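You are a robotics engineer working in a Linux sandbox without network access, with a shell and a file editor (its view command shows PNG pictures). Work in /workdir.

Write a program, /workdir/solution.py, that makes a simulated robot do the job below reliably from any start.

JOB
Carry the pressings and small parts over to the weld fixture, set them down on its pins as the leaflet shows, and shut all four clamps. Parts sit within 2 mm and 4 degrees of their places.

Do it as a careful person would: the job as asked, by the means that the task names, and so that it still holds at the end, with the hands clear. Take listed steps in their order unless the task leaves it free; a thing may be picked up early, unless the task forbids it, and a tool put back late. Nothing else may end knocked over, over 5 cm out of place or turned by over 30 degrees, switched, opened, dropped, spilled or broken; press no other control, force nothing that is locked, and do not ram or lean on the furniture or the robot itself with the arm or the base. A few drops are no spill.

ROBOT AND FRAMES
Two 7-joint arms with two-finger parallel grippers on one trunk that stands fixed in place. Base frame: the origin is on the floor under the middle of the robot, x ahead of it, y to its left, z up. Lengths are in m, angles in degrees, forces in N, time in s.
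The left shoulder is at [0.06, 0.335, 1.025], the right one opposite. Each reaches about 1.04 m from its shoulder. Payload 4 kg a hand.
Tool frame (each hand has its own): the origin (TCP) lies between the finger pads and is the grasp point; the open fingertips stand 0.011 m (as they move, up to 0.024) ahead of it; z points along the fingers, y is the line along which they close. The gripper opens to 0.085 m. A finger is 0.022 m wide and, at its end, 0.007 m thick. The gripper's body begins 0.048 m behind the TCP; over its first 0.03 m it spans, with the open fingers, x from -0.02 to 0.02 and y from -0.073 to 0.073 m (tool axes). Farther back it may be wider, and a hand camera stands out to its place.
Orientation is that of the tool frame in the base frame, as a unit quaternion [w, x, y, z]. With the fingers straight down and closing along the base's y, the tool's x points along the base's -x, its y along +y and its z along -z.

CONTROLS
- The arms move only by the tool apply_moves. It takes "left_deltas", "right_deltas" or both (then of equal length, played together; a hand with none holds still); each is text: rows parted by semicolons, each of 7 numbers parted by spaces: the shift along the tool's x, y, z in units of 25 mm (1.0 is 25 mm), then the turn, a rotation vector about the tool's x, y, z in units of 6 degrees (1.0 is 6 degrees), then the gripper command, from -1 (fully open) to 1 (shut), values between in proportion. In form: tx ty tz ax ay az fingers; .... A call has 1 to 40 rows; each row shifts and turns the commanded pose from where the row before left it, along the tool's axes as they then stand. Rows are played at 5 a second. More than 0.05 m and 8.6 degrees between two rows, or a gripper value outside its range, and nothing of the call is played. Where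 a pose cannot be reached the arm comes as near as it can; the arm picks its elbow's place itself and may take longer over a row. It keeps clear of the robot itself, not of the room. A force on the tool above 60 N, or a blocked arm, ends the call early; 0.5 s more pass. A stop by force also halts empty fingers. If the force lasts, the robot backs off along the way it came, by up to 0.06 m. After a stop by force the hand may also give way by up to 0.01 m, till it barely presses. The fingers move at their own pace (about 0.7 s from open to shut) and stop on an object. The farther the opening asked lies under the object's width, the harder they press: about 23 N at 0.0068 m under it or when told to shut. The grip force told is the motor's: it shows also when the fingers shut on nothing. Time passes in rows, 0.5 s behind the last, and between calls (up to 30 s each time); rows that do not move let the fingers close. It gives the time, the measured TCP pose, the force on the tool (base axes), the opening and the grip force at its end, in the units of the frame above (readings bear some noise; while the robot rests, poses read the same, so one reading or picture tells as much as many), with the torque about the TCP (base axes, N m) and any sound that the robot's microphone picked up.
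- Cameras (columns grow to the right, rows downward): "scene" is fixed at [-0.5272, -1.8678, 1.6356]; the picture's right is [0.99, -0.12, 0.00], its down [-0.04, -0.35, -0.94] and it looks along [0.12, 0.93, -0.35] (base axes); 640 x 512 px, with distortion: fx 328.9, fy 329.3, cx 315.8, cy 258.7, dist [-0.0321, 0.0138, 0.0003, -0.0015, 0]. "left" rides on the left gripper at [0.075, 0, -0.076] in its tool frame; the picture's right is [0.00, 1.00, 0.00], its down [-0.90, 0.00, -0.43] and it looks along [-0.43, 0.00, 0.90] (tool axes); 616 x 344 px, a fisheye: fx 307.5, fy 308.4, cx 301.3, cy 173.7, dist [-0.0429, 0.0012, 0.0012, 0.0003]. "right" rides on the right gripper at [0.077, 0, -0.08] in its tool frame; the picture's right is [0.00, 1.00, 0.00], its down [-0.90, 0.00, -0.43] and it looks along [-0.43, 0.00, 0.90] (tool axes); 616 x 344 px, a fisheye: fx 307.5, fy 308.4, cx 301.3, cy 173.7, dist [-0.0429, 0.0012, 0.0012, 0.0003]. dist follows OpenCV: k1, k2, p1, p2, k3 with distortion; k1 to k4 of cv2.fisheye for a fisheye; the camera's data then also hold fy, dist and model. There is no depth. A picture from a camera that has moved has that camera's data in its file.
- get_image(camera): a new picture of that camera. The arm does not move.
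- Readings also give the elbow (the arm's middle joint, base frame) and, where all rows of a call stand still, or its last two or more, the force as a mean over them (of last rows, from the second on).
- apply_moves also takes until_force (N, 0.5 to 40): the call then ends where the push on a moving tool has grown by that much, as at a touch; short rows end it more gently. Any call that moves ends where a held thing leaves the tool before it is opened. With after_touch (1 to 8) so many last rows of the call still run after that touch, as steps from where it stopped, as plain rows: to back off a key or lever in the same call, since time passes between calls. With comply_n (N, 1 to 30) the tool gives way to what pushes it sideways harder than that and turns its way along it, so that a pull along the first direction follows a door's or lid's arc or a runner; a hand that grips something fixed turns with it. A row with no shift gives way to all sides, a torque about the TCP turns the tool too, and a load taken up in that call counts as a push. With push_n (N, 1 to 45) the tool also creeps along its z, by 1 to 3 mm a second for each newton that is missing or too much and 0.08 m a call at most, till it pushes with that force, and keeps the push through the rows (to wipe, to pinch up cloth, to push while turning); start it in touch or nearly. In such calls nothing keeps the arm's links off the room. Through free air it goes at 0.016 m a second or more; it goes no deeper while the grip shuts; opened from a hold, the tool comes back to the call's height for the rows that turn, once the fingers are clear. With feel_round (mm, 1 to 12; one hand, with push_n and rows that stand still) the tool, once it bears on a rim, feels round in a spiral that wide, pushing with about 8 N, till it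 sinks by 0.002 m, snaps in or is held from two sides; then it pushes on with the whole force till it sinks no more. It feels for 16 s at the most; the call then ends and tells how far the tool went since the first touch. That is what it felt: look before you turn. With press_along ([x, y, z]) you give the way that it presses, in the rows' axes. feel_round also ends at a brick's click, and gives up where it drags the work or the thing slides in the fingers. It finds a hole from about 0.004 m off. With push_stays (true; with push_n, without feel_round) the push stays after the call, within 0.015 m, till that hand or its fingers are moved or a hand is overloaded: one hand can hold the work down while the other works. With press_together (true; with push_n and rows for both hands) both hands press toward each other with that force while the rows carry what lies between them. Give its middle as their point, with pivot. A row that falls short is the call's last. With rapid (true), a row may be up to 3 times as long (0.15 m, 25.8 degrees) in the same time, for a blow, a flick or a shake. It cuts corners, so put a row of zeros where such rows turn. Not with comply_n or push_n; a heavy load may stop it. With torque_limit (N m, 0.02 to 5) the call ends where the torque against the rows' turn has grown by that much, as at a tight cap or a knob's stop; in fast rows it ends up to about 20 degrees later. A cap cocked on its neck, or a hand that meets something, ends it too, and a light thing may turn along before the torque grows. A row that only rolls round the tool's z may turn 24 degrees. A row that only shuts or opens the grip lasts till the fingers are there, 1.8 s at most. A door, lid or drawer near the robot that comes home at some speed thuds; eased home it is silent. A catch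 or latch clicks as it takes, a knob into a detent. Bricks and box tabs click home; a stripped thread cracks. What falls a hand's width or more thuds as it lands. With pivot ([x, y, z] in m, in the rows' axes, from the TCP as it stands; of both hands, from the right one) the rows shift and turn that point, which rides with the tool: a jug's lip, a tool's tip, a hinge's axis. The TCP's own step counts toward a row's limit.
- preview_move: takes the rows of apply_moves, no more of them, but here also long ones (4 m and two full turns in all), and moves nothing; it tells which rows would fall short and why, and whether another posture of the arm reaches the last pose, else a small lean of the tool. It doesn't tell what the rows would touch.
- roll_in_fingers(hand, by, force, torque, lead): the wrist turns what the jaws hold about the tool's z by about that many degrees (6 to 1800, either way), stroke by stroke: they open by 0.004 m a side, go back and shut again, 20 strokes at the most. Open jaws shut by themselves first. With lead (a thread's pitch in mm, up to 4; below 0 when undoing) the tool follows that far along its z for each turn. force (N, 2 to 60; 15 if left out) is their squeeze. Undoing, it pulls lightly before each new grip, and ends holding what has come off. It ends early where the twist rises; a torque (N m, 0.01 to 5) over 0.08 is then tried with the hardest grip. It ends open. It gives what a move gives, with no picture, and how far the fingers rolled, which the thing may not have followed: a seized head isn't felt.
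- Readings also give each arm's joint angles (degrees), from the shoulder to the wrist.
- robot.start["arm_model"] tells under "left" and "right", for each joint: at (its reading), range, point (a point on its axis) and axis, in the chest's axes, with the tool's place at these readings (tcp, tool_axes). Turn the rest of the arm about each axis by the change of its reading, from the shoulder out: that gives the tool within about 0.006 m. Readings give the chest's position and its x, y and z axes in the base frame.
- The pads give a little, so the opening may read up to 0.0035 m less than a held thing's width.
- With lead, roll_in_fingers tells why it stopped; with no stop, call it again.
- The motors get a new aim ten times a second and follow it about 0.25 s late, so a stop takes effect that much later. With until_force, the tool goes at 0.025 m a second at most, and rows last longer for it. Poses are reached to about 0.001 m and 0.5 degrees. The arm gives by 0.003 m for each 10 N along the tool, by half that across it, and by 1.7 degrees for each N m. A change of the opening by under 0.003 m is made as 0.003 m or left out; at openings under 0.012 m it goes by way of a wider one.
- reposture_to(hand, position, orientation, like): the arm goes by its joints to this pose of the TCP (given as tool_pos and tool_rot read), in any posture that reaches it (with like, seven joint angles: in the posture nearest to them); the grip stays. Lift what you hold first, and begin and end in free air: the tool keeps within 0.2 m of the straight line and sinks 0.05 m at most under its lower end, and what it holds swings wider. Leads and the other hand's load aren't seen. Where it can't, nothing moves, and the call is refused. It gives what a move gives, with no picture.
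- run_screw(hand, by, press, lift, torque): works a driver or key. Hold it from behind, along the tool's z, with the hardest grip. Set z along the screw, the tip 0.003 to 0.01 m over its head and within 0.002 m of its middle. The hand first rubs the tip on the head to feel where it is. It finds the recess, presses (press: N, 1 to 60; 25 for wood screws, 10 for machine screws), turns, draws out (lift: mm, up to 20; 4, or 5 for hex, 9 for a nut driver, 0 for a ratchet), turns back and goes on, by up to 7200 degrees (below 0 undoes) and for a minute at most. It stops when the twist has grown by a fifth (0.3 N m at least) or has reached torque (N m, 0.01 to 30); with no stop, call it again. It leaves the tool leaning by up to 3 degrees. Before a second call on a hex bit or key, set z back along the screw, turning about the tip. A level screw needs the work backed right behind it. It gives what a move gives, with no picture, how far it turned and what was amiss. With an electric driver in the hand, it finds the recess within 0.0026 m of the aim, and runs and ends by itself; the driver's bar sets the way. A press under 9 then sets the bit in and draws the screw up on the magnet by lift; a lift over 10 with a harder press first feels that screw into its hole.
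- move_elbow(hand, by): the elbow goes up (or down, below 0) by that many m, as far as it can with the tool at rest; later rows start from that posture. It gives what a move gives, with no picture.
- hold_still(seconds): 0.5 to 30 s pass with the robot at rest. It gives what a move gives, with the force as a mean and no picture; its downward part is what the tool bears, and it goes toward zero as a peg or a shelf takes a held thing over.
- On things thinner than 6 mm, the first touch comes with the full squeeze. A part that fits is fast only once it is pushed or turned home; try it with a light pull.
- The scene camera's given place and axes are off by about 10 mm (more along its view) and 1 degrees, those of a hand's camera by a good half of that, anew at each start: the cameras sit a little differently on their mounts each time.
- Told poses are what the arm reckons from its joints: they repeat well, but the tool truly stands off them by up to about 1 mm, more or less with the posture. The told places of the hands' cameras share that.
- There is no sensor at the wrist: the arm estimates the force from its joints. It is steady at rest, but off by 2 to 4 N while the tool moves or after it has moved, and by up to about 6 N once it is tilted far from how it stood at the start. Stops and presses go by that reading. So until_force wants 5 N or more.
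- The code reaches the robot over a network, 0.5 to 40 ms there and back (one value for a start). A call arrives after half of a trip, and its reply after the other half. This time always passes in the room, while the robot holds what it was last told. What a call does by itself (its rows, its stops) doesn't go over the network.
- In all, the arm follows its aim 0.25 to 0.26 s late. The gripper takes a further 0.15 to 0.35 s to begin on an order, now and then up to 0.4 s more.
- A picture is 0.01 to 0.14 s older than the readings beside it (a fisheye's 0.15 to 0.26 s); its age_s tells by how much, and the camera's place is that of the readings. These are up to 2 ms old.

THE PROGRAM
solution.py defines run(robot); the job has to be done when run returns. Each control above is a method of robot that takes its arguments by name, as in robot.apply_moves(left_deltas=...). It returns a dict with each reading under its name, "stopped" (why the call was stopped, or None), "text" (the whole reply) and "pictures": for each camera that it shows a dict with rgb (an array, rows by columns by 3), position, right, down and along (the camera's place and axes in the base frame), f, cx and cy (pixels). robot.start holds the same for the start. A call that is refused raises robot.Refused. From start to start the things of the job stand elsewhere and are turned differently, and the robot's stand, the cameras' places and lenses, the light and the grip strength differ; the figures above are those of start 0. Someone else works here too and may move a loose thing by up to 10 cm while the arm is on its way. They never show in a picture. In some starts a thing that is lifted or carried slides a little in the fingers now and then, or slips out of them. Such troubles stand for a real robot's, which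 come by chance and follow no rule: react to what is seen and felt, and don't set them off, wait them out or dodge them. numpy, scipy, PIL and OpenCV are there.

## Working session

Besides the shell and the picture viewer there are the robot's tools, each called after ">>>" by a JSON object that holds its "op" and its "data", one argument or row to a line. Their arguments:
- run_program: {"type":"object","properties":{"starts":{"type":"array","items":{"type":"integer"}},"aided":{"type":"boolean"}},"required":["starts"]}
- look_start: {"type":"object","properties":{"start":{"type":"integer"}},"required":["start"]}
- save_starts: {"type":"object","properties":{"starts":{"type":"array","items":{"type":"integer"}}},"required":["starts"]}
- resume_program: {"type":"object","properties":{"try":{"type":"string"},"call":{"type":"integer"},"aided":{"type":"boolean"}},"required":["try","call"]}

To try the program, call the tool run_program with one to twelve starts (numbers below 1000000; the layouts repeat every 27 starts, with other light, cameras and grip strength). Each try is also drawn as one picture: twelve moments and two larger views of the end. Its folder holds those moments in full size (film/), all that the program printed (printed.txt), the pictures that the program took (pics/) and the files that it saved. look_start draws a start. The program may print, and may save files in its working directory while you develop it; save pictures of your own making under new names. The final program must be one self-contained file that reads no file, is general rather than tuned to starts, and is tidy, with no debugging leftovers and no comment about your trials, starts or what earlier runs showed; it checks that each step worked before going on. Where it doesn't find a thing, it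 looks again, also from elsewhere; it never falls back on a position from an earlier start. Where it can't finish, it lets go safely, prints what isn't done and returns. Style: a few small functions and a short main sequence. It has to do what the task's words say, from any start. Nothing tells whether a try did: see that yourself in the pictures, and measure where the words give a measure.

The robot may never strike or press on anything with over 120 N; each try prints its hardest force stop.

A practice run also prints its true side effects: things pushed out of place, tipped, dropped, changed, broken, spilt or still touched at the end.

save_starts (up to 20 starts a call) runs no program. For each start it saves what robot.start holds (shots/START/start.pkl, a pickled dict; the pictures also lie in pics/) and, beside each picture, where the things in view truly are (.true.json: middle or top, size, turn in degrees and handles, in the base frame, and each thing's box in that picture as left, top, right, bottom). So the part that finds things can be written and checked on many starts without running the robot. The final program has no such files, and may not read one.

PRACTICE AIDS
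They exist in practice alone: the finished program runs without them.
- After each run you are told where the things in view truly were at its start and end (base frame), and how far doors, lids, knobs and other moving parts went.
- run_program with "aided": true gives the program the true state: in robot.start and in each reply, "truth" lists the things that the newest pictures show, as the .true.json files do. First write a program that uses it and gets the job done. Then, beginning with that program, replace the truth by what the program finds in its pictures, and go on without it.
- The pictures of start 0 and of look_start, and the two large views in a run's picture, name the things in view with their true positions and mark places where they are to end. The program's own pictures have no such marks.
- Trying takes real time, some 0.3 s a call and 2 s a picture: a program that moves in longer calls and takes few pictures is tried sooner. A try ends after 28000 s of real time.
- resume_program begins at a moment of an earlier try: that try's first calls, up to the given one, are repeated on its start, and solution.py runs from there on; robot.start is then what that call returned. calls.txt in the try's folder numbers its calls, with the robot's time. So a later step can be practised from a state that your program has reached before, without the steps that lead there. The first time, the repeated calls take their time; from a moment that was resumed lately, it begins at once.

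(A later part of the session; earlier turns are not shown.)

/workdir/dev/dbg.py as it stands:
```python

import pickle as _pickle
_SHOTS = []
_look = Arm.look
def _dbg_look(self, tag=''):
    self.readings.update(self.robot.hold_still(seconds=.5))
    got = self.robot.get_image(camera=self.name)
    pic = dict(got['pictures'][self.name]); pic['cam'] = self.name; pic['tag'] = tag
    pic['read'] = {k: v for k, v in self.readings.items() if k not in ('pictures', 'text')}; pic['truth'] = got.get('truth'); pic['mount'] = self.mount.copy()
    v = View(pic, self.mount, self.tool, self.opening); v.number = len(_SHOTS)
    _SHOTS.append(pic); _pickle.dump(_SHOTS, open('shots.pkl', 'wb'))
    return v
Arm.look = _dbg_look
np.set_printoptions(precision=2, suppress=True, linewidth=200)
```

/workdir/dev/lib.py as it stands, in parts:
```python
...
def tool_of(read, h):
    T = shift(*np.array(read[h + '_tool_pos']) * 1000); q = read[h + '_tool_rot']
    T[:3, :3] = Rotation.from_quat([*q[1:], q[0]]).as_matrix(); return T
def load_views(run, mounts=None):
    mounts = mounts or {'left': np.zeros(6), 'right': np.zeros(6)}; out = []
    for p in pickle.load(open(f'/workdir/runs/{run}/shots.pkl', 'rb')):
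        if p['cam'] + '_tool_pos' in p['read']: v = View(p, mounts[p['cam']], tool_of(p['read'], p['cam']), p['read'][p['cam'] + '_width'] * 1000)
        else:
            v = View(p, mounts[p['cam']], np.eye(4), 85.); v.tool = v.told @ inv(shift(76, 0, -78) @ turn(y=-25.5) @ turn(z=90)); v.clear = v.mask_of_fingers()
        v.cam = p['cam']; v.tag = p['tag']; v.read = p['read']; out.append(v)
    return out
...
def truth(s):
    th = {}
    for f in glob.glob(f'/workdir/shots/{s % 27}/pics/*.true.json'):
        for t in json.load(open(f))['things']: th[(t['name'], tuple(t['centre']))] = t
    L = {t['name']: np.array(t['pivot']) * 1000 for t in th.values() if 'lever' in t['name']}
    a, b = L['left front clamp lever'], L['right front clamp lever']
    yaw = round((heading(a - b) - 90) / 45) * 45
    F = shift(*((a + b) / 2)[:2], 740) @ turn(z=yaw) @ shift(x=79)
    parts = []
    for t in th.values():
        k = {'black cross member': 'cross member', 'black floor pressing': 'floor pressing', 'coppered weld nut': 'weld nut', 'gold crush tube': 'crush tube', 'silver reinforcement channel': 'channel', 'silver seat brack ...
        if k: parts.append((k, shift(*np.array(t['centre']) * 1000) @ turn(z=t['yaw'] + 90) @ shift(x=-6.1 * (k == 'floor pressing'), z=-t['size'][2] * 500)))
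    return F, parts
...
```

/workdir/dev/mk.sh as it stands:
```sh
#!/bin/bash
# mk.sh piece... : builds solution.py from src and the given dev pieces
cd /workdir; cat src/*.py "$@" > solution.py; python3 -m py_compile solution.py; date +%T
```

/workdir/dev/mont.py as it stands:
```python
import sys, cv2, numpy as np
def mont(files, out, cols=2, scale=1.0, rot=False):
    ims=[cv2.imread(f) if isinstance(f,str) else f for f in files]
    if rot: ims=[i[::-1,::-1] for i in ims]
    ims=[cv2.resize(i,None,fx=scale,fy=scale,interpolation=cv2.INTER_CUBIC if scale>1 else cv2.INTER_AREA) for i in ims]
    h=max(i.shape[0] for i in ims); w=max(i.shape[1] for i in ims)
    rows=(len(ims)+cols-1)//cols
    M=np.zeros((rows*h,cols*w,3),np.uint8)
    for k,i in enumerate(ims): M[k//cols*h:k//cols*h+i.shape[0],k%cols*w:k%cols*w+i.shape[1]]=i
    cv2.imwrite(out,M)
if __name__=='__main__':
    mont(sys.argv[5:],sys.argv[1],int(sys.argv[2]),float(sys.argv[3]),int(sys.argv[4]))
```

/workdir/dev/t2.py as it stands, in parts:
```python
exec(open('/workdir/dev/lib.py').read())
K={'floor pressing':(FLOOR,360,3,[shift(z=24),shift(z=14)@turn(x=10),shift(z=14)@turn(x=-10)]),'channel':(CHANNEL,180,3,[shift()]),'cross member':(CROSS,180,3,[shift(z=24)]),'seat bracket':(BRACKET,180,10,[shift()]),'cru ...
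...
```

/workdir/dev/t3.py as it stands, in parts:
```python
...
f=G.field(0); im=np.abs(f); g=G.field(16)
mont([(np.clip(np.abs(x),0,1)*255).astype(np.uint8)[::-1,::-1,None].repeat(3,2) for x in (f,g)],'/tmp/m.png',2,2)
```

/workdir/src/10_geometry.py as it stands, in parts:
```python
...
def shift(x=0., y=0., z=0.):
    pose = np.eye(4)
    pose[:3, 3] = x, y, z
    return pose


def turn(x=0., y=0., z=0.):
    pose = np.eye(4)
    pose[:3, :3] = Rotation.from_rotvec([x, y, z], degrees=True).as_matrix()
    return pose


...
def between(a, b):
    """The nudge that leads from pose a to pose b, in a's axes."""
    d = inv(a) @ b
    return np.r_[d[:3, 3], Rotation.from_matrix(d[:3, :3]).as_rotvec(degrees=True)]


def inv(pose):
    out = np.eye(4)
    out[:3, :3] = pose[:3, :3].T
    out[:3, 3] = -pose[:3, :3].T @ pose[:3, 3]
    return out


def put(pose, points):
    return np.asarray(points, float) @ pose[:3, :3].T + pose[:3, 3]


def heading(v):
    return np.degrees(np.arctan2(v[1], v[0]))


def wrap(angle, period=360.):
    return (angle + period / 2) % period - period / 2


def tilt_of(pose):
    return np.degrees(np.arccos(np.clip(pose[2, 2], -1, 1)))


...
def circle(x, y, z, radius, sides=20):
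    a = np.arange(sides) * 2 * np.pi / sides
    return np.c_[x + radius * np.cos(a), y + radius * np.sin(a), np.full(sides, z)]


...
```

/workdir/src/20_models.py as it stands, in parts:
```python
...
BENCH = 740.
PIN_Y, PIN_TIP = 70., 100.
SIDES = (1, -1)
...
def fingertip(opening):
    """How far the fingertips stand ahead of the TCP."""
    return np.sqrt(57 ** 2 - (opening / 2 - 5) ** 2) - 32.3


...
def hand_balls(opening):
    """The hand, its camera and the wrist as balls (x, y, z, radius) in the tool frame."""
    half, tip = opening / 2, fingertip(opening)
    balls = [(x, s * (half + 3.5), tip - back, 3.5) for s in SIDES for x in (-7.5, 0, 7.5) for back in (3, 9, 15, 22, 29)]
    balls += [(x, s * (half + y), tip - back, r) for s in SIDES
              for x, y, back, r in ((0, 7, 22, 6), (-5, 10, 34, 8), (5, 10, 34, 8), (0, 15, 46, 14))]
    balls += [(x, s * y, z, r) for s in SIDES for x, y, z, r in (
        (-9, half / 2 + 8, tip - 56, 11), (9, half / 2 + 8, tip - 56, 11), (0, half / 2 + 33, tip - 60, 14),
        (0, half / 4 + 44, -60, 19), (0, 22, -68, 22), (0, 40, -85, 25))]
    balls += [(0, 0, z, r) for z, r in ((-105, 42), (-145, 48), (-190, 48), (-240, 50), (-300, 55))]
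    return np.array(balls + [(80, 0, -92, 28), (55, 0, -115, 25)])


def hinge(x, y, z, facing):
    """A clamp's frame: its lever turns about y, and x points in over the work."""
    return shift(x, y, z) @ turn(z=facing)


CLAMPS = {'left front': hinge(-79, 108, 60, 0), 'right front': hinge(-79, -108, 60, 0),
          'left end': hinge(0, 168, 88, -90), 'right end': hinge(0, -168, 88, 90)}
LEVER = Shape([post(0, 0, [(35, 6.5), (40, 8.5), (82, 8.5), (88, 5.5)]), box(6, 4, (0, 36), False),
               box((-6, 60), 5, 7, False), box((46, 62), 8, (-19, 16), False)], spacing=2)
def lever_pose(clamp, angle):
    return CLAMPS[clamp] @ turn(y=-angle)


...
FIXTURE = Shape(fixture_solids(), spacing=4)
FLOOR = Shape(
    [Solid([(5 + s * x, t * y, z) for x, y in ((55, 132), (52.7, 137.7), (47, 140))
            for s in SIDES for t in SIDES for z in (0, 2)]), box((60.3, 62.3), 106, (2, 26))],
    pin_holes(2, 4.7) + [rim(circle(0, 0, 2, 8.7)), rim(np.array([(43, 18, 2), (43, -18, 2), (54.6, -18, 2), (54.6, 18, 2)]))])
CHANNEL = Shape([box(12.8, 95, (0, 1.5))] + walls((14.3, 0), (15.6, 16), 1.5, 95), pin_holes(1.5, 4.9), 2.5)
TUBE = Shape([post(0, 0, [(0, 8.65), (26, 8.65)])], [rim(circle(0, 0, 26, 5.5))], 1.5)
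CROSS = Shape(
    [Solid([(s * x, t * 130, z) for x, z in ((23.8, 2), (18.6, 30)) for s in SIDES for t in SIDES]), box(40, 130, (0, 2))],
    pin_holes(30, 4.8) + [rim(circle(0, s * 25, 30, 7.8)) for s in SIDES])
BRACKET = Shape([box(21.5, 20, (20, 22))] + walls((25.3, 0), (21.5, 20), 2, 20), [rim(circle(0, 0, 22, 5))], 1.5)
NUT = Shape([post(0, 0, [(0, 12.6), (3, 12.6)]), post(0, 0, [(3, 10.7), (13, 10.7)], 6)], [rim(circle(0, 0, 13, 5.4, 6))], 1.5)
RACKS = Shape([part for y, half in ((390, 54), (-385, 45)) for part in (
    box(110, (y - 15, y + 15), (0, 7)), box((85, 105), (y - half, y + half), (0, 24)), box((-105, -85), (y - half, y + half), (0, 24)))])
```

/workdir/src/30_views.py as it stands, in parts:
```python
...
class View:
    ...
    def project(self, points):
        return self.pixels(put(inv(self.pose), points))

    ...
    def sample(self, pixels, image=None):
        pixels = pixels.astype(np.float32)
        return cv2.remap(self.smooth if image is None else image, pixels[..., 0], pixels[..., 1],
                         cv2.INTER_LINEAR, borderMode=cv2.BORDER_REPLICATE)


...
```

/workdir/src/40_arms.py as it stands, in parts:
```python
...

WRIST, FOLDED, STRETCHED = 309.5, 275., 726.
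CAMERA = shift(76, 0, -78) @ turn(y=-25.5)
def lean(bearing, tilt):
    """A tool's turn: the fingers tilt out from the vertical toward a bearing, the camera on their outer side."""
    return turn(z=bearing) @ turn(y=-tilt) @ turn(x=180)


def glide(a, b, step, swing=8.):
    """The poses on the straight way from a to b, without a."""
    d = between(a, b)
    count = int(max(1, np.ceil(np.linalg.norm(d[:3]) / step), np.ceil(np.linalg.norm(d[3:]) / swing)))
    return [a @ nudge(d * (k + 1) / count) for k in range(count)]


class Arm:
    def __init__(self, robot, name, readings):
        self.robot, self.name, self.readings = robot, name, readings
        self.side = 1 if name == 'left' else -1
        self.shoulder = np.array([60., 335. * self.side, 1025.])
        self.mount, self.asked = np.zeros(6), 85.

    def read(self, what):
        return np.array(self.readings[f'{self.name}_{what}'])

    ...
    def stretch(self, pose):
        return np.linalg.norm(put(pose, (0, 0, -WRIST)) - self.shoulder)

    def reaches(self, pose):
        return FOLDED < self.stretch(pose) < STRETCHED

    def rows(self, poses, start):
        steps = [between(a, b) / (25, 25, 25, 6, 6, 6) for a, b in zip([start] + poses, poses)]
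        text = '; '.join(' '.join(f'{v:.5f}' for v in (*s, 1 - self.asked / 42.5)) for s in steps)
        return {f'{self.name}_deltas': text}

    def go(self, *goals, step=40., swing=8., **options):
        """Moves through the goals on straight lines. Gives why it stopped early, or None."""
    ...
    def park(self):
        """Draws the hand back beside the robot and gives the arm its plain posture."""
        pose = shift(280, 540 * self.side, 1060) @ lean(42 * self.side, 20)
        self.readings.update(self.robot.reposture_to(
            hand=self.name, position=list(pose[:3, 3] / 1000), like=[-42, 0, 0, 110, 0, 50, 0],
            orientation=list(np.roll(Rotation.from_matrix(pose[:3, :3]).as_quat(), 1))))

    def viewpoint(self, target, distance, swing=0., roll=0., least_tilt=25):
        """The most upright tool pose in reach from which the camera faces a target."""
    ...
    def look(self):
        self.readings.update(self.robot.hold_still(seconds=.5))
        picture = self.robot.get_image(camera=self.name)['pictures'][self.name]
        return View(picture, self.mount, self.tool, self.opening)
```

```bash
cd /workdir && cat >> src/20_models.py <<'EOF'

# A grip pinches at x, from the height low up to top, the fingers tilted toward one of the bearings.
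Grip = namedtuple('Grip', 'x low top bearings width wide')
# period: the turn after which a part looks the same. roll: how far it may lean as it goes down the pins.
Kind = namedtuple('Kind', 'name shape seats period roll warm lies grips')


def on_pins(z):
    return [shift(0, s * PIN_Y, z) for s in SIDES]


ON_RACK = [shift(z=24), shift(z=14) @ turn(x=10), shift(z=14) @ turn(x=-10), shift(),
           shift(z=13) @ turn(y=14), shift(z=13) @ turn(y=-14)]
KINDS = [
    Kind('floor pressing', FLOOR, [shift(z=42)], 360, 10, False, ON_RACK, [Grip(61.3, 4.5, 26, (90, -90), 2, 24)]),
    Kind('channel', CHANNEL, [shift(z=44)], 180, 10, False, [shift()], [Grip(0, 4, 16, (90,), 31, 46)]),
    Kind('crush tube', TUBE, on_pins(45.5), 15, 0, True, [shift()], [Grip(0, 14, 26, (0,), 17.3, 31)]),
    Kind('cross member', CROSS, [shift(z=44)], 180, 7, False, ON_RACK, [Grip(0, 12, 22, (90,), 44, 60)]),
    Kind('seat bracket', BRACKET, on_pins(54), 180, 0, False, [shift()],
         [Grip(0, 7, 16, (90,), 48, 64), Grip(0, 14, 22, (0,), 40, 55)]),
    Kind('weld nut', NUT, on_pins(76), 60, 0, True, [shift()], [Grip(0, 4.5, 13, (0,), 18.5, 33)])]
EOF
cat > src/50_plans.py <<'EOF'


# ---------------------------------------------------------------- planning

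TRAVEL, STANDOFF = BENCH + 170, 45.
NONE = np.inf, None
Plan = namedtuple('Plan', 'arm grip hold start approach lift goal lower retreat')


def best_of(trial, options):
    """The cheapest of the options (cost, *arguments), as (cost, result); trial gives their further cost and result."""
    best = NONE
    for cost, *arguments in sorted(options, key=lambda option: option[0]):
        if cost > best[0] - .5:
            break
        more, result = trial(*arguments)
        best = (cost + more, result) if cost + more < best[0] else best
    return best


class Room:
    """What stands in a hand's way: things as (shape, pose), the bench, and the leaflet's slope as a frame."""

    def __init__(self, things, slope):
        points = np.vstack([put(pose, shape.skin) for shape, pose in things])
        self.tree, self.slope = cKDTree(points, balanced_tree=False), inv(slope)

    def gap(self, balls, poses):
        centres = np.array([put(pose, balls[:, :3]) for pose in poses])
        gaps = np.minimum(centres[..., 2] - BENCH, put(self.slope, centres)[..., 2])
        for group in (balls[:, 3] < 12, balls[:, 3] >= 12):
            near = self.tree.query(centres[:, group], distance_upper_bound=balls[group, 3].max(initial=0) + 7)[0]
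            gaps[:, group] = np.minimum(gaps[:, group], near)
        return (gaps - balls[:, 3]).min()

    def risk(self, balls, poses):
        gap = self.gap(balls, poses)
        return max(0, 6 - gap) ** 2 / 3 if gap > -1 else np.inf


def hold_of(grip, bearing, tilt):
    """The tool's pose in a part's frame, with the pads' patch of contact centred on the grip."""
    t, depth = np.radians(max(tilt, 1)), (grip.top - grip.low) / 2
    middle = (min(depth / np.tan(t), 22 / np.cos(t) - depth * np.tan(t)) - depth * np.tan(t)) / 2
    corner = shift(grip.x, 0, grip.low) @ turn(z=bearing) @ shift(x=-middle)
    return corner @ lean(0, tilt) @ shift(11, 0, -fingertip(grip.width))


def rolled(arm, tool, pivot, limit, margin=8.):
    """The tool's pose, rolled about a point as little as the arm's reach needs, or None."""
    axis = np.cross(tool[:3, 1], (0, 0, 1))
    for angle in sorted(np.arange(-int(limit), int(limit) + 1), key=abs):
        pose = shift(*pivot) @ turn(*axis * angle) @ shift(*-pivot) @ tool
        if arm.reaches(pose, margin):
            return pose
    return None


def rise(arm, tool, pivot, offset, roll):
    """The way from a tool pose by an offset and then up, till the pivot is at the travel height."""
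    left = TRAVEL - pivot[2] - offset[2]
    moves = [shift(*offset) @ shift(z=z) for z in (0, min(STANDOFF, left / 2), left)]
    way = [rolled(arm, move @ tool, put(move, pivot), roll * more) for move, more in zip(moves, (1, 1.3, 1.6))]
    return None if any(pose is None for pose in way) else [tool] + way


def way_out(room, arm, tool, pivot, opening, offsets, roll, load=None):
    """The best way up from a tool pose for a hand, and for a load given as points in the tool frame."""
    def trial(offset):
        way = rise(arm, tool, pivot, offset, roll)
        if way is None:
            return NONE
        path = [pose for a, b in zip(way, way[1:]) if not np.allclose(a, b) for pose in glide(a, b, 8)]
        risk = room.risk(hand_balls(opening), path)
        if load is not None and risk < np.inf:
            risk += 2 * room.risk(np.c_[load, np.zeros(len(load))], path)
        return risk, way
    risk = room.risk(hand_balls(opening), [tool])
    more, way = best_of(trial, offsets) if risk < np.inf else NONE
    return max(risk, more), way


def finger_offsets(tool):
    """(cost, offset) of the ways by which open fingers leave a part: up, back along the fingers, or low and back."""
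    back = np.cross(tool[:3, 1], (0, 0, 1))
    return [(0, np.zeros(3)), (1, -55 * tool[:3, 2]), (3, 45 * back + (0, 0, 12))]


def load_offsets(tool):
    aside = [(3 + far / 30, put(turn(z=a), (far, 0, 8))) for far in (25, 50, 90) for a in range(0, 360, 45)]
    return finger_offsets(tool) + aside


def stations(arm, kind, poses, hold, drops):
    """(cost, part pose, tool pose, drop) for each like pose of a part that an arm reaches with a hold."""
    for pose in (p @ turn(z=a) for p in poses for a in range(0, 360, kind.period)):
        level = pose @ hold
        if arm.strain(level) < np.inf and level[2, 2] < -.3:
            for drop in drops:
                tool = rolled(arm, shift(z=drop) @ level, pose[:3, 3] + (0, 0, drop), kind.roll)
                if tool is not None:
                    yield arm.strain(tool) + np.linalg.norm(between(tool, level)[3:]) / 2 + drop / 2, pose, tool


def plan_move(room, arms, kind, start, goals):
    """The best way to bring a part from its pose to one of the goals in one grip, as (cost, Plan)."""
    def trial(arm, grip, hold):
        def pick(pose, tool):
            cost, approach = way_out(room, arm, tool, pose[:3, 3], grip.wide, finger_offsets(tool), kind.roll)
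            if approach is None:
                return NONE
            load = put(inv(tool) @ pose, kind.shape.points[::2])
            more, lift = way_out(room, arm, tool, pose[:3, 3], grip.width, load_offsets(tool), kind.roll, load)
            return max(cost, more), (pose, approach, lift)

        def place(pose, tool):
            cost, lower = way_out(room, arm, tool, pose[:3, 3], grip.width, finger_offsets(tool)[:1], kind.roll)
            if lower is None:
                return NONE
            more, retreat = way_out(room, arm, tool, pose[:3, 3], grip.wide, finger_offsets(tool), kind.roll)
            return max(cost, more), (pose, lower, retreat)

        picks = list(stations(arm, kind, [start], hold, [0]))
        cost, placed = best_of(place, stations(arm, kind, goals, hold, (0, 3, 6, 9))) if picks else NONE
        more, picked = best_of(pick, picks) if cost < np.inf else NONE
        return (cost + more, Plan(arm, grip, hold, *picked, *placed)) if picked else NONE

    return best_of(trial, [(abs(tilt - 20) / 10 + 2 * k + arm.parked, arm, grip, hold_of(grip, bearing, tilt))
                           for arm in arms for k, grip in enumerate(kind.grips) for bearing in grip.bearings
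                           for tilt in (0, 10, 20, 28, 36, 44, 50)])
EOF
python3 - <<'EOF'
s=open('/workdir/src/40_arms.py').read()
a=s.index('    def reaches'); b=s.index('    def rows')
s=s[:a]+'''    def reaches(self, pose, margin=0.):
        return FOLDED + margin < self.stretch(pose) < STRETCHED - margin

    def twist(self, pose):
        """How far the hand is turned from pointing straight away from the shoulder."""
        return wrap(heading(pose[:3, 1]) + 90 - heading(put(pose, (0, 0, -WRIST)) - self.shoulder))

    def strain(self, pose):
        """A cost that grows toward the limits of the arm's joints."""
        twist = abs(self.twist(pose))
        return (twist / 60) ** 2 + max(0, self.stretch(pose) - 680) / 20 if twist < 125 else np.inf

'''+s[b:]
s=s.replace("self.mount, self.asked = np.zeros(6), 85.","self.mount, self.asked, self.parked = np.zeros(6), 85., False")
s=s.replace("309.5, 275., 726.","309.5, 275., 729.")
open('/workdir/src/40_arms.py','w').write(s)
EOF
cat > dev/t5.py <<'EOF'
exec(open('/workdir/dev/lib.py').read())
arms=[Arm(None,n,{}) for n in ('left','right')]
def tl(p): return 180-tilt_of(p)
for s in map(int,sys.argv[1:]):
    F,parts=truth(s); parts=[list(p) for p in parts]
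    if s==11:
        for p in parts:
            if p[0]=='floor pressing': p[1]=p[1]@shift(z=19)@turn(x=-10.4)@shift(z=-19+19)@shift(z=-19+ (759-p[1][2,3]))
    K={k.name:k for k in KINDS}; print('start',s,F[:2,3].round(),round(heading(F[:3,0])))
    done=[]
    for kind in KINDS:
        seats=[F@x for x in kind.seats]
        mine=sorted([p for p in parts if p[0]==kind.name],key=lambda p:-(inv(F)@p[1])[1,3])
        for p,seat in zip(mine,seats):
            t=time.time()
            things=[(FIXTURE,F),(RACKS,F)]+[(LEVER,F@lever_pose(c,95)) for c in CLAMPS]+[(K[q[0]].shape,q[1]) for q in parts if q is not p]
            foot=max(110,put(inv(F)@p[1],kind.shape.corners)[:,0].max()+10)
            room=Room(things,F@shift(x=foot)@turn(y=-54))
            cost,pl=plan_move(room,arms,kind,p[1],[seat])
            loc=(inv(F)@p[1])[:2,3].round()
            if pl is None: print('   %-15s'%kind.name,loc,'NO PLAN',round(time.time()-t,1))
            else:
                lo=pl.lower[0]@inv(pl.hold)
                print('   %-15s'%kind.name,loc,'cost %.1f'%cost,pl.arm.name,'w',pl.grip.width,'tilt %.0f'%tl(pl.hold),'tw %.0f %.0f'%(pl.arm.twist(pl.lift[0]),pl.arm.twist(pl.lower[0])),'drop %.0f roll %.0f/%.0f'%(lo[2,3]-seat[2,3],tilt_of(pl.lift[0]@inv(pl.hold)),tilt_of(lo)),
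                 'app',(pl.approach[1]-pl.approach[0])[:3,3].round().any(),'lift',(pl.lift[1]-pl.lift[0])[:3,3].round().any(),'gaps %.1f %.1f'%(room.gap(hand_balls(pl.grip.wide),pl.approach[:1]),room.gap(hand_balls(pl.grip.wide),pl.lower[:1])),'t %.1f'%(time.time()-t))
            p[1]=seat
EOF
python3 dev/t5.py 0 3 7
```

```text
start 0 [715. -70.] 0
   floor pressing  [  0. 384.] cost 8.1 left w 2 tilt 36 tw -5 -73 drop 0 roll 0/6 app False lift False gaps 29.7 14.7 t 0.5
   channel         [-162. -452.] cost 19.2 right w 31 tilt 20 tw -91 77 drop 0 roll 0/0 app False lift True gaps 6.3 6.4 t 2.3
   crush tube      [-141.  294.] cost 1.4 left w 17.3 tilt 20 tw 0 32 drop 0 roll 0/0 app False lift False gaps 15.3 6.4 t 0.4
   crush tube      [-168.  129.] cost 3.0 left w 17.3 tilt 28 tw 3 26 drop 0 roll 0/0 app True lift True gaps 6.6 4.5 t 1.1
   cross member    [   0. -385.] cost 1.7 right w 44 tilt 20 tw 12 77 drop 0 roll 0/0 app False lift False gaps 39.5 15.5 t 0.1
   seat bracket    [-168.  -90.] cost 10.9 left w 40 tilt 28 tw -31 34 drop 9 roll 0/0 app False lift True gaps 17.1 6.1 t 1.5
   seat bracket    [  97. -276.] cost 3.7 right w 48 tilt 20 tw -12 82 drop 0 roll 0/0 app False lift False gaps 10.8 4.5 t 0.2
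   weld nut        [ 46. 298.] cost 1.8 left w 18.5 tilt 20 tw -63 32 drop 0 roll 0/0 app False lift False gaps 6.5 6.0 t 0.1
   weld nut        [-189. -228.] cost 0.6 right w 18.5 tilt 20 tw 19 -20 drop 0 roll 0/0 app False lift False gaps 6.5 6.0 t 0.1
start 3 [ 491. -519.] -45
   floor pressing  [  0. 384.] cost 6.2 right w 2 tilt 20 tw -62 -120 drop 0 roll 0/0 app False lift False gaps 29.3 34.6 t 0.1
   channel         [-164. -457.] cost 4.2 right w 31 tilt 20 tw -55 82 drop 0 roll 0/0 app False lift False gaps 6.3 6.4 t 0.2
   crush tube      [-150.  274.] cost 1.5 right w 17.3 tilt 20 tw 2 -37 drop 0 roll 0/0 app False lift False gaps 15.3 6.4 t 0.2
   crush tube      [-184.   64.] cost 2.3 right w 17.3 tilt 10 tw -3 -15 drop 0 roll 0/0 app False lift False gaps 14.9 4.3 t 0.3
   cross member    [   0. -385.] cost 2.1 right w 44 tilt 20 tw 33 81 drop 0 roll 0/0 app False lift False gaps 39.5 15.5 t 0.1
   seat bracket    [ 26. 259.] cost 27.4 right w 40 tilt 0 tw -22 -29 drop 9 roll 0/0 app False lift True gaps 10.7 5.1 t 0.6
   seat bracket    [-114. -279.] cost 4.9 right w 48 tilt 10 tw 8 84 drop 0 roll 0/0 app False lift False gaps 10.5 9.9 t 0.3
   weld nut        [-196.  343.] cost 0.9 right w 18.5 tilt 20 tw -24 -37 drop 0 roll 0/0 app False lift False gaps 6.5 6.0 t 0.1
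   weld nut        [-163.  103.] cost 13.1 right w 18.5 tilt 44 tw -125 -103 drop 0 roll 0/0 app True lift True gaps 6.8 6.3 t 0.4
start 7 [715. -70.] 0
   floor pressing  [-32. 399.] cost 8.1 left w 2 tilt 36 tw -0 -73 drop 0 roll 0/6 app False lift False gaps 29.7 14.7 t 0.1
   channel         [ -65. -486.] cost 3.3 right w 31 tilt 20 tw 26 77 drop 0 roll 0/0 app False lift False gaps 6.3 6.4 t 0.2
   crush tube      [-83. 283.] cost 1.4 left w 17.3 tilt 20 tw 1 32 drop 0 roll 0/0 app False lift False gaps 15.3 6.4 t 0.4
   crush tube      [-174.   87.] cost 1.4 right w 17.3 tilt 20 tw 21 -20 drop 0 roll 0/0 app False lift False gaps 15.3 6.4 t 0.2
   cross member    [   0. -385.] cost 1.7 right w 44 tilt 20 tw 12 77 drop 0 roll 0/0 app False lift False gaps 39.5 15.5 t 0.1
   seat bracket    [  5. 328.] cost 8.8 left w 40 tilt 20 tw 2 31 drop 9 roll 0/0 app False lift False gaps 12.6 6.0 t 0.3
   seat bracket    [ 142. -160.] cost 11.4 right w 40 tilt 44 tw 64 -24 drop 9 roll 0/0 app False lift False gaps 17.0 6.0 t 0.2
   weld nut        [-121.   70.] cost 10.9 right w 18.5 tilt 50 tw -8 47 drop 0 roll 0/0 app True lift True gaps 1.5 6.3 t 0.3
   weld nut        [-142.   15.] cost 0.5 right w 18.5 tilt 20 tw -15 -20 drop 0 roll 0/0 app False lift False gaps 6.5 6.0 t 0.1
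```

```bash
cd /workdir && sed -i 's|np.linalg.norm(between(tool, level)\[3:\]) / 2 + drop / 2|np.linalg.norm(between(tool, level)[3:]) + drop / 2|' src/50_plans.py && (python3 dev/t5.py $(seq 0 13) > /tmp/a.txt & python3 dev/t5.py $(seq 14 26) > /tmp/b.txt; wait); cat /tmp/a.txt /tmp/b.txt | awk '/^start/{s=$2} /NO PLAN/{print s,$0} /cost/{for(i=1;i<=NF;i++) if($i=="cost" && $(i+1)>10) print s,$0}'
```

```text
0    floor pressing  [  0. 384.] cost 10.9 left w 2 tilt 44 tw -5 -75 drop 0 roll 0/5 app False lift False gaps 29.8 5.9 t 0.7
0    channel         [-162. -452.] cost 19.2 right w 31 tilt 20 tw -91 77 drop 0 roll 0/0 app False lift True gaps 6.3 6.4 t 3.1
0    seat bracket    [-168.  -90.] cost 10.9 left w 40 tilt 28 tw -31 34 drop 9 roll 0/0 app False lift True gaps 17.1 6.1 t 1.8
1    channel         [  34. -482.] cost 17.9 right w 31 tilt 28 tw -23 72 drop 0 roll 0/0 app False lift True gaps 6.5 6.5 t 1.2
1    crush tube      [ 24. 230.] NO PLAN 1.1
3    seat bracket    [ 26. 259.] cost 27.4 right w 40 tilt 0 tw -22 -29 drop 9 roll 0/0 app False lift True gaps 10.7 5.1 t 0.7
3    weld nut        [-163.  103.] cost 13.1 right w 18.5 tilt 44 tw -125 -103 drop 0 roll 0/0 app True lift True gaps 6.8 6.3 t 0.5
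4    seat bracket    [-22. 276.] cost 10.2 left w 40 tilt 20 tw -39 28 drop 9 roll 0/0 app False lift True gaps 17.0 6.0 t 0.5
4    seat bracket    [ 159. -259.] cost 10.5 right w 40 tilt 36 tw -50 -28 drop 9 roll 0/0 app False lift False gaps 17.1 6.1 t 0.2
5    seat bracket    [  26. -284.] cost 11.7 right w 40 tilt 10 tw -67 -22 drop 9 roll 0/0 app False lift False gaps 10.1 5.7 t 0.6
6    floor pressing  [  0. 384.] cost 10.9 left w 2 tilt 44 tw -5 -75 drop 0 roll 0/5 app False lift False gaps 29.8 5.9 t 0.2
6    seat bracket    [ 18. 236.] cost 49.6 left w 40 tilt 50 tw -3 39 drop 9 roll 0/0 app True lift True gaps 2.9 -0.2 t 0.8
6    seat bracket    [ -22. -281.] cost 10.6 right w 40 tilt 20 tw 52 -20 drop 9 roll 0/0 app False lift False gaps 17.0 6.0 t 0.6
7    floor pressing  [-32. 399.] cost 10.9 left w 2 tilt 44 tw -0 -75 drop 0 roll 0/5 app False lift False gaps 29.8 5.9 t 0.2
7    seat bracket    [ 142. -160.] cost 11.4 right w 40 tilt 44 tw 64 -24 drop 9 roll 0/0 app False lift False gaps 17.0 6.0 t 0.3
7    weld nut        [-121.   70.] cost 10.9 right w 18.5 tilt 50 tw -8 47 drop 0 roll 0/0 app True lift True gaps 1.5 6.3 t 0.4
8    seat bracket    [-153.  124.] cost 13.2 left w 40 tilt 44 tw -82 23 drop 9 roll 0/0 app False lift True gaps 14.3 6.0 t 2.2
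9    channel         [-147. -324.] cost 19.1 left w 31 tilt 36 tw -39 -76 drop 0 roll 0/0 app False lift True gaps 6.6 6.6 t 3.9
9    seat bracket    [  44. -265.] cost 14.2 right w 40 tilt 10 tw -56 -22 drop 9 roll 0/0 app False lift False gaps 4.8 5.7 t 0.3
10    floor pressing  [ 12. 407.] cost 10.9 left w 2 tilt 44 tw 8 -75 drop 0 roll 0/5 app False lift False gaps 29.8 5.9 t 0.1
11    floor pressing  [-127.  380.] cost 22.4 left w 2 tilt 36 tw -18 -77 drop 0 roll 10/4 app False lift False gaps 24.4 15.1 t 1.4
11    channel         [ -49. -252.] cost 17.3 right w 31 tilt 20 tw -12 73 drop 0 roll 0/0 app False lift True gaps 6.3 6.4 t 2.8
13    seat bracket    [   1. -257.] cost 18.0 right w 48 tilt 20 tw 30 78 drop 0 roll 0/0 app True lift True gaps 1.3 4.5 t 0.7
16    floor pressing  [  1. 384.] cost 13.2 right w 2 tilt 20 tw -63 -124 drop 0 roll 6/0 app False lift False gaps 34.0 34.6 t 0.2
16    seat bracket    [ 41. 261.] cost 11.6 right w 40 tilt 10 tw -16 -38 drop 9 roll 0/0 app False lift False gaps 6.7 5.7 t 0.6
16    weld nut        [-137. -104.] NO PLAN 0.2
17    cross member    [   0. -385.] cost 11.4 left w 44 tilt 36 tw 70 -74 drop 0 roll 5/0 app False lift False gaps 36.6 8.0 t 0.1
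18    floor pressing  [  0. 384.] cost 14.0 left w 2 tilt 44 tw 1 -71 drop 0 roll 0/8 app False lift False gaps 29.8 5.2 t 0.2
18    seat bracket    [ 54. 264.] NO PLAN 0.2
18    seat bracket    [  24. -260.] NO PLAN 0.3
21    channel         [  56. -262.] cost 22.8 right w 31 tilt 10 tw 1 60 drop 3 roll 0/7 app False lift True gaps 4.3 5.8 t 0.4
22    channel         [-189. -236.] cost 11.6 right w 31 tilt 0 tw -66 74 drop 3 roll 2/0 app False lift False gaps 4.5 8.4 t 0.4
23    floor pressing  [ -4. 397.] cost 14.3 left w 2 tilt 44 tw -32 -71 drop 0 roll 0/8 app False lift False gaps 29.8 5.2 t 0.2
23    seat bracket    [ 33. 299.] cost 10.6 left w 40 tilt 20 tw 79 35 drop 9 roll 0/0 app False lift False gaps 10.5 6.0 t 0.3
24    floor pressing  [  0. 384.] cost 10.9 left w 2 tilt 44 tw -5 -75 drop 0 roll 0/5 app False lift False gaps 29.8 5.9 t 0.2
26    crush tube      [ 43. 230.] cost 31.7 left w 17.3 tilt 50 tw -93 82 drop 3 roll 0/0 app True lift True gaps -0.3 4.2 t 1.1
```

```bash
cd /workdir && cat > dev/e6.py <<'EOF'
def run(robot):
    rd = dict(robot.start); L, R = arms = [Arm(robot, n, rd) for n in ('left', 'right')]
    for a in arms: a.park()
    base = shift(520, 20, 950) @ lean(90, 90)
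    R.go(shift(520, 20, 1000) @ lean(60, 45), base)
    L.go(L.viewpoint(np.array([520., -60, 950]), 300, swing=40))
    for roll, op in ((0, 85), (0, 31), (90, 31), (90, 85), (0, 0)):
        R.asked = op
        R.go(base @ turn(z=roll)); R.grip(op)
        print(roll, op, between(base @ turn(z=roll), R.tool), R.opening, R.read('joint angles'))
        L.look('hand')
EOF
dev/mk.sh dev/dbg.py dev/e6.py
```

```text
03:22:09
```

>>> {"op": "run_program", "data": {
  "starts": [11]
}}

```text
start 11: the program ran to its end; ended at 42 s after 24 calls; force stops 0; side effects: none; picture: runs/009_start11/film.png
truly, at the start (base frame, m): black floor pressing middle [0.585, 0.366, 0.772], turned -1.0 degrees; silver reinforcement channel middle [0.666, -0.272, 0.748], turned -4.0 degrees; black cross member middle [0.715, -0.405, 0.779], turned 0.0 degrees; gold crush tube middle [0.523, 0.236, 0.753], turned 103.0 degrees; silver seat bracket middle [0.531, 0.457, 0.751], turned -23.0 degrees; coppered weld nut middle [0.567, -0.124, 0.747], turned 120.0 degrees; gold crush tube middle [0.522, 0.127, 0.753], turned -58.0 degrees; silver seat bracket middle [0.557, -0.011, 0.751], turned -110.0 degrees; coppered weld nut middle [0.7, -0.328, 0.747], turned -136.0 degrees; right front clamp lever middle [0.6, -0.128, 0.805], turned to 95.0 degrees (shut 0.0, open 95.0); left front clamp lever middle [0.6, 0.088, 0.805], turned to 95.0 degrees (shut 0.0, open 95.0); right end clamp lever middle [0.715, -0.223, 0.835], turned to 95.0 degrees (shut 0.0, open 95.0); left end clamp lever middle [0.715, 0.183, 0.835], turned to 95.0 degrees (shut 0.0, open 95.0)
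truly, at the end (base frame, m): black floor pressing middle [0.585, 0.366, 0.772], turned -1.0 degrees; silver reinforcement channel middle [0.666, -0.272, 0.748], turned -4.0 degrees; black cross member middle [0.715, -0.405, 0.779], turned 0.0 degrees; gold crush tube middle [0.523, 0.236, 0.753], turned 103.0 degrees; silver seat bracket middle [0.531, 0.457, 0.751], turned -23.0 degrees; coppered weld nut middle [0.567, -0.124, 0.747], turned 120.0 degrees; gold crush tube middle [0.522, 0.127, 0.753], turned -58.0 degrees; silver seat bracket middle [0.557, -0.011, 0.751], turned -110.0 degrees; coppered weld nut middle [0.7, -0.328, 0.747], turned -136.0 degrees; left front clamp lever middle [0.6, 0.088, 0.805], turned to 95.0 degrees (shut 0.0, open 95.0); right front clamp lever middle [0.6, -0.128, 0.805], turned to 95.0 degrees (shut 0.0, open 95.0); left end clamp lever middle [0.715, 0.183, 0.835], turned to 95.0 degrees (shut 0.0, open 95.0); right end clamp lever middle [0.715, -0.223, 0.835], turned to 95.0 degrees (shut 0.0, open 95.0)
truly, parts that move: right front clamp lever turns from 0 (shut) to 95 (open) degrees: 95 at the start, 95 to 95 on the way, 95 at the end; left front clamp lever turns from 0 (shut) to 95 (open) degrees: 95 at the start, 95 to 95 on the way, 95 at the end; right end clamp lever turns from 0 (shut) to 95 (open) degrees: 95 at the start, 95 to 95 on the way, 95 at the end; left end clamp lever turns from 0 (shut) to 95 (open) degrees: 95 at the start, 95 to 95 on the way, 95 at the end
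0 85 [-0.2 -0.3  0.4  0.   0.  -0. ] 85.1 [-34.4  94.6 -79.  100.9 -15.8  24.5 114.3]
0 31 [-0.3  -0.4  -0.5   0.11  0.    0.11] 30.700000000000003 [-34.5  94.6 -79.  100.9 -15.8  24.7 114.3]
90 31 [-0.2  -0.2  -0.1   0.16 -0.24  0.08] 30.700000000000003 [-31.   82.7 -64.4 100.9 -49.7  34.4  52.3]
90 85 [ 0.    0.1  -0.3  -0.16  0.24  0.08] 85.1 [-31.3  82.7 -64.6 101.4 -50.1  33.5  52.7]
0 0 [-0.2  0.  -0.4  0.   0.  -0. ] 0.0 [-34.6  94.8 -79.3 100.9 -14.9  24.5 113.5]
```

```bash
cd /workdir && cat > dev/t6.py <<'EOF'
exec(open('/workdir/dev/lib.py').read())
V=load_views('009_start11',{'left':np.array([-2.1,0.29,5.15,-0.31,0.34,-0.37])})
ims=[]
for v in V[:4]:
    T=tool_of(v.read,'right'); op=v.read['right_width']*1000
    ax=0 if abs(T[2,1])>.7 else 1   # the in-plane lateral axis
    sc=3.; a,z=np.meshgrid(np.arange(-110,130,1/sc),np.arange(-210,35,1/sc),indexing='ij')
    P=np.zeros(a.shape+(3,)); P[...,ax]=a; P[...,2]=z
    im=(255*(v.sample(v.project(put(T,P)),v.rgb)[...,::-1]/255)**.55).astype(np.uint8).copy()
    for b in hand_balls(round(op)):
        cv2.circle(im,(int((b[2]+210)*sc),int((b[ax]+110)*sc)),int(b[3]*sc),(0,255,0),1,cv2.LINE_AA)
    for k in range(-200,40,20): cv2.putText(im,f'|{k}',(int((k+210)*sc),12),0,.35,(0,0,255))
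    for k in range(-100,130,20): cv2.putText(im,f'-{k}',(0,int((k+110)*sc)+3),0,.35,(0,0,255))
    ims.append(im)
mont(ims,'/tmp/m.png',2)
EOF
python3 dev/t6.py
```

```text
(no output)
```

View /tmp/m.png

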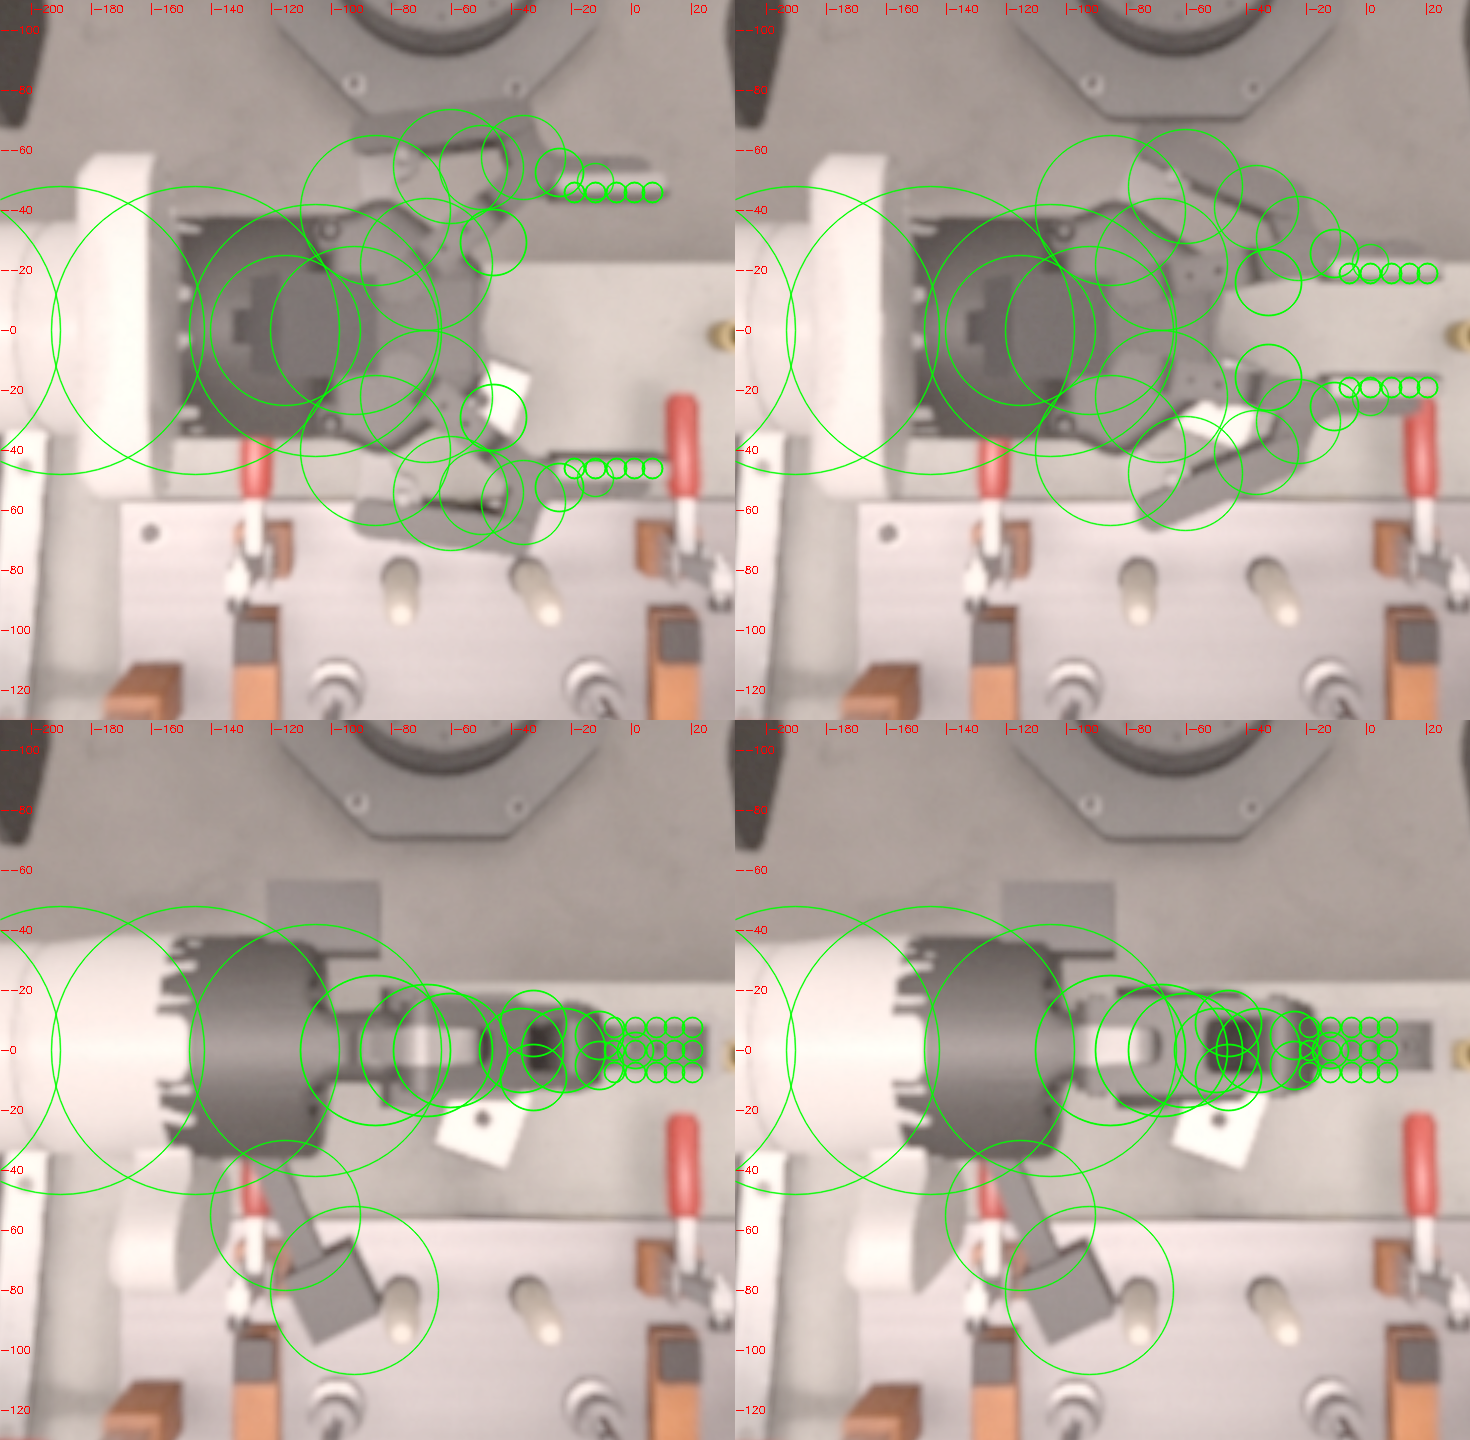

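```bash
cd /workdir && python3 - <<'EOF'
s=open('src/20_models.py').read()
a=s.index("    balls = [(x, s * (half + 3.5)"); b=s.index('def hinge')
s=s[:a]+'''    finger = [(x, half + 3.5, tip - back, 3.5) for x in (-7.5, 0, 7.5) for back in (3, 9, 15, 22, 29)]
    finger += [(0, half + 8.5, tip - back, 5) for back in (10, 18, 26)]
    link = np.linspace((1.25 * half + 12, tip - 47), (56 + .15 * half, -64 - .52 * half), 4)
    finger += [(x * s, y, z, r) for s in SIDES for x, y, z, r in (
        (5, half + 8, tip - 37, 9), (9, half / 2 + 8, tip - 56, 11), *((5, y, z, 11) for y, z in link))]
    finger += [(0, 20, -68, 21), (0, 34, -88, 21), (-44, 5, -96, 15), (-44, 5, -112, 15), (55, 28, -162, 22)]
    body = [(x, y, z, 14) for x, y, z in circle(0, 0, -113, 25, 10)] + [(80, 0, -100, 24), (52, 0, -114, 14), (55, 0, -162, 22)]
    body += [(0, 0, z, r) for z, r in ((-88, 23), (-138, 40), (-180, 46), (-220, 48), (-260, 50), (-305, 55))]
    return np.array(body + [(x, s * y, z, r) for x, y, z, r in finger for s in SIDES])


'''+s[b:]
open('src/20_models.py','w').write(s)
s=open('src/50_plans.py').read()
s=s.replace("for tilt in (0, 10, 20, 28, 36, 44, 50)])","for tilt in (0, 10, 20, 28, 36, 44, 50) + (57, 64) * (len(kind.seats) > 1)])")
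open('src/50_plans.py','w').write(s)
EOF
python3 dev/t6.py; (python3 dev/t5.py $(seq 0 13) > /tmp/a.txt & python3 dev/t5.py $(seq 14 26) > /tmp/b.txt; wait); cat /tmp/a.txt /tmp/b.txt | awk '/^start/{s=$2} /NO PLAN/{print s,$0} /cost/{for(i=1;i<=NF;i++) if($i=="cost" && $(i+1)>12) print s,$0}'
```

```text
0    channel         [-162. -452.] cost 19.2 right w 31 tilt 20 tw -91 77 drop 0 roll 0/0 app False lift True gaps 6.3 6.4 t 2.9
1    channel         [  34. -482.] cost 17.9 right w 31 tilt 28 tw -23 72 drop 0 roll 0/0 app False lift True gaps 6.5 6.5 t 1.5
1    crush tube      [ 24. 230.] cost 16.4 left w 17.3 tilt 64 tw -95 73 drop 3 roll 0/0 app True lift True gaps 15.3 4.2 t 5.2
3    seat bracket    [ 26. 259.] cost 27.4 right w 40 tilt 0 tw -22 -29 drop 9 roll 0/0 app False lift True gaps 11.2 5.1 t 0.7
3    weld nut        [-163.  103.] cost 13.8 right w 18.5 tilt 44 tw -125 -103 drop 0 roll 0/0 app True lift True gaps 6.8 6.3 t 0.5
5    channel         [-165. -346.] cost 16.6 left w 31 tilt 44 tw -47 -79 drop 0 roll 0/0 app True lift False gaps 0.2 5.0 t 0.5
6    seat bracket    [ 18. 236.] cost 40.4 left w 40 tilt 50 tw -3 39 drop 9 roll 0/0 app True lift True gaps 2.9 1.9 t 1.0
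8    seat bracket    [-153.  124.] cost 13.2 left w 40 tilt 44 tw -82 23 drop 9 roll 0/0 app False lift True gaps 14.3 6.0 t 2.5
9    channel         [-147. -324.] cost 19.1 left w 31 tilt 36 tw -39 -76 drop 0 roll 0/0 app False lift True gaps 6.6 6.6 t 4.9
9    seat bracket    [  44. -265.] cost 14.2 right w 40 tilt 10 tw -56 -22 drop 9 roll 0/0 app False lift False gaps 4.8 5.7 t 0.3
10    seat bracket    [-73. 308.] NO PLAN 0.3
11    floor pressing  [-127.  380.] cost 22.4 left w 2 tilt 36 tw -18 -77 drop 0 roll 10/4 app False lift False gaps 24.4 29.1 t 1.5
11    channel         [ -49. -252.] cost 17.3 right w 31 tilt 20 tw -12 73 drop 0 roll 0/0 app False lift True gaps 6.3 6.4 t 3.7
13    seat bracket    [   1. -257.] cost 21.7 right w 48 tilt 20 tw 30 78 drop 9 roll 0/0 app True lift True gaps 1.3 4.4 t 0.5
14    channel         [-101. -305.] cost 20.8 left w 31 tilt 36 tw 53 -76 drop 0 roll 5/0 app False lift False gaps 0.6 6.6 t 0.5
16    floor pressing  [  1. 384.] cost 13.2 right w 2 tilt 20 tw -63 -124 drop 0 roll 6/0 app False lift False gaps 34.0 47.3 t 0.1
16    weld nut        [-137. -104.] cost 16.7 left w 18.5 tilt 57 tw -67 27 drop 9 roll 0/0 app True lift True gaps 6.4 4.8 t 0.3
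18    floor pressing  [  0. 384.] cost 13.7 left w 2 tilt 44 tw 1 -71 drop 0 roll 0/8 app False lift False gaps 29.8 19.1 t 0.2
18    seat bracket    [ 54. 264.] NO PLAN 0.3
18    seat bracket    [  24. -260.] NO PLAN 0.4
21    channel         [  56. -262.] cost 22.7 right w 31 tilt 10 tw 1 60 drop 3 roll 0/7 app False lift True gaps 6.0 5.8 t 0.4
23    floor pressing  [ -4. 397.] cost 14.0 left w 2 tilt 44 tw -32 -71 drop 0 roll 0/8 app False lift False gaps 29.8 19.1 t 0.2
24    seat bracket    [  58. -244.] NO PLAN 0.4
```

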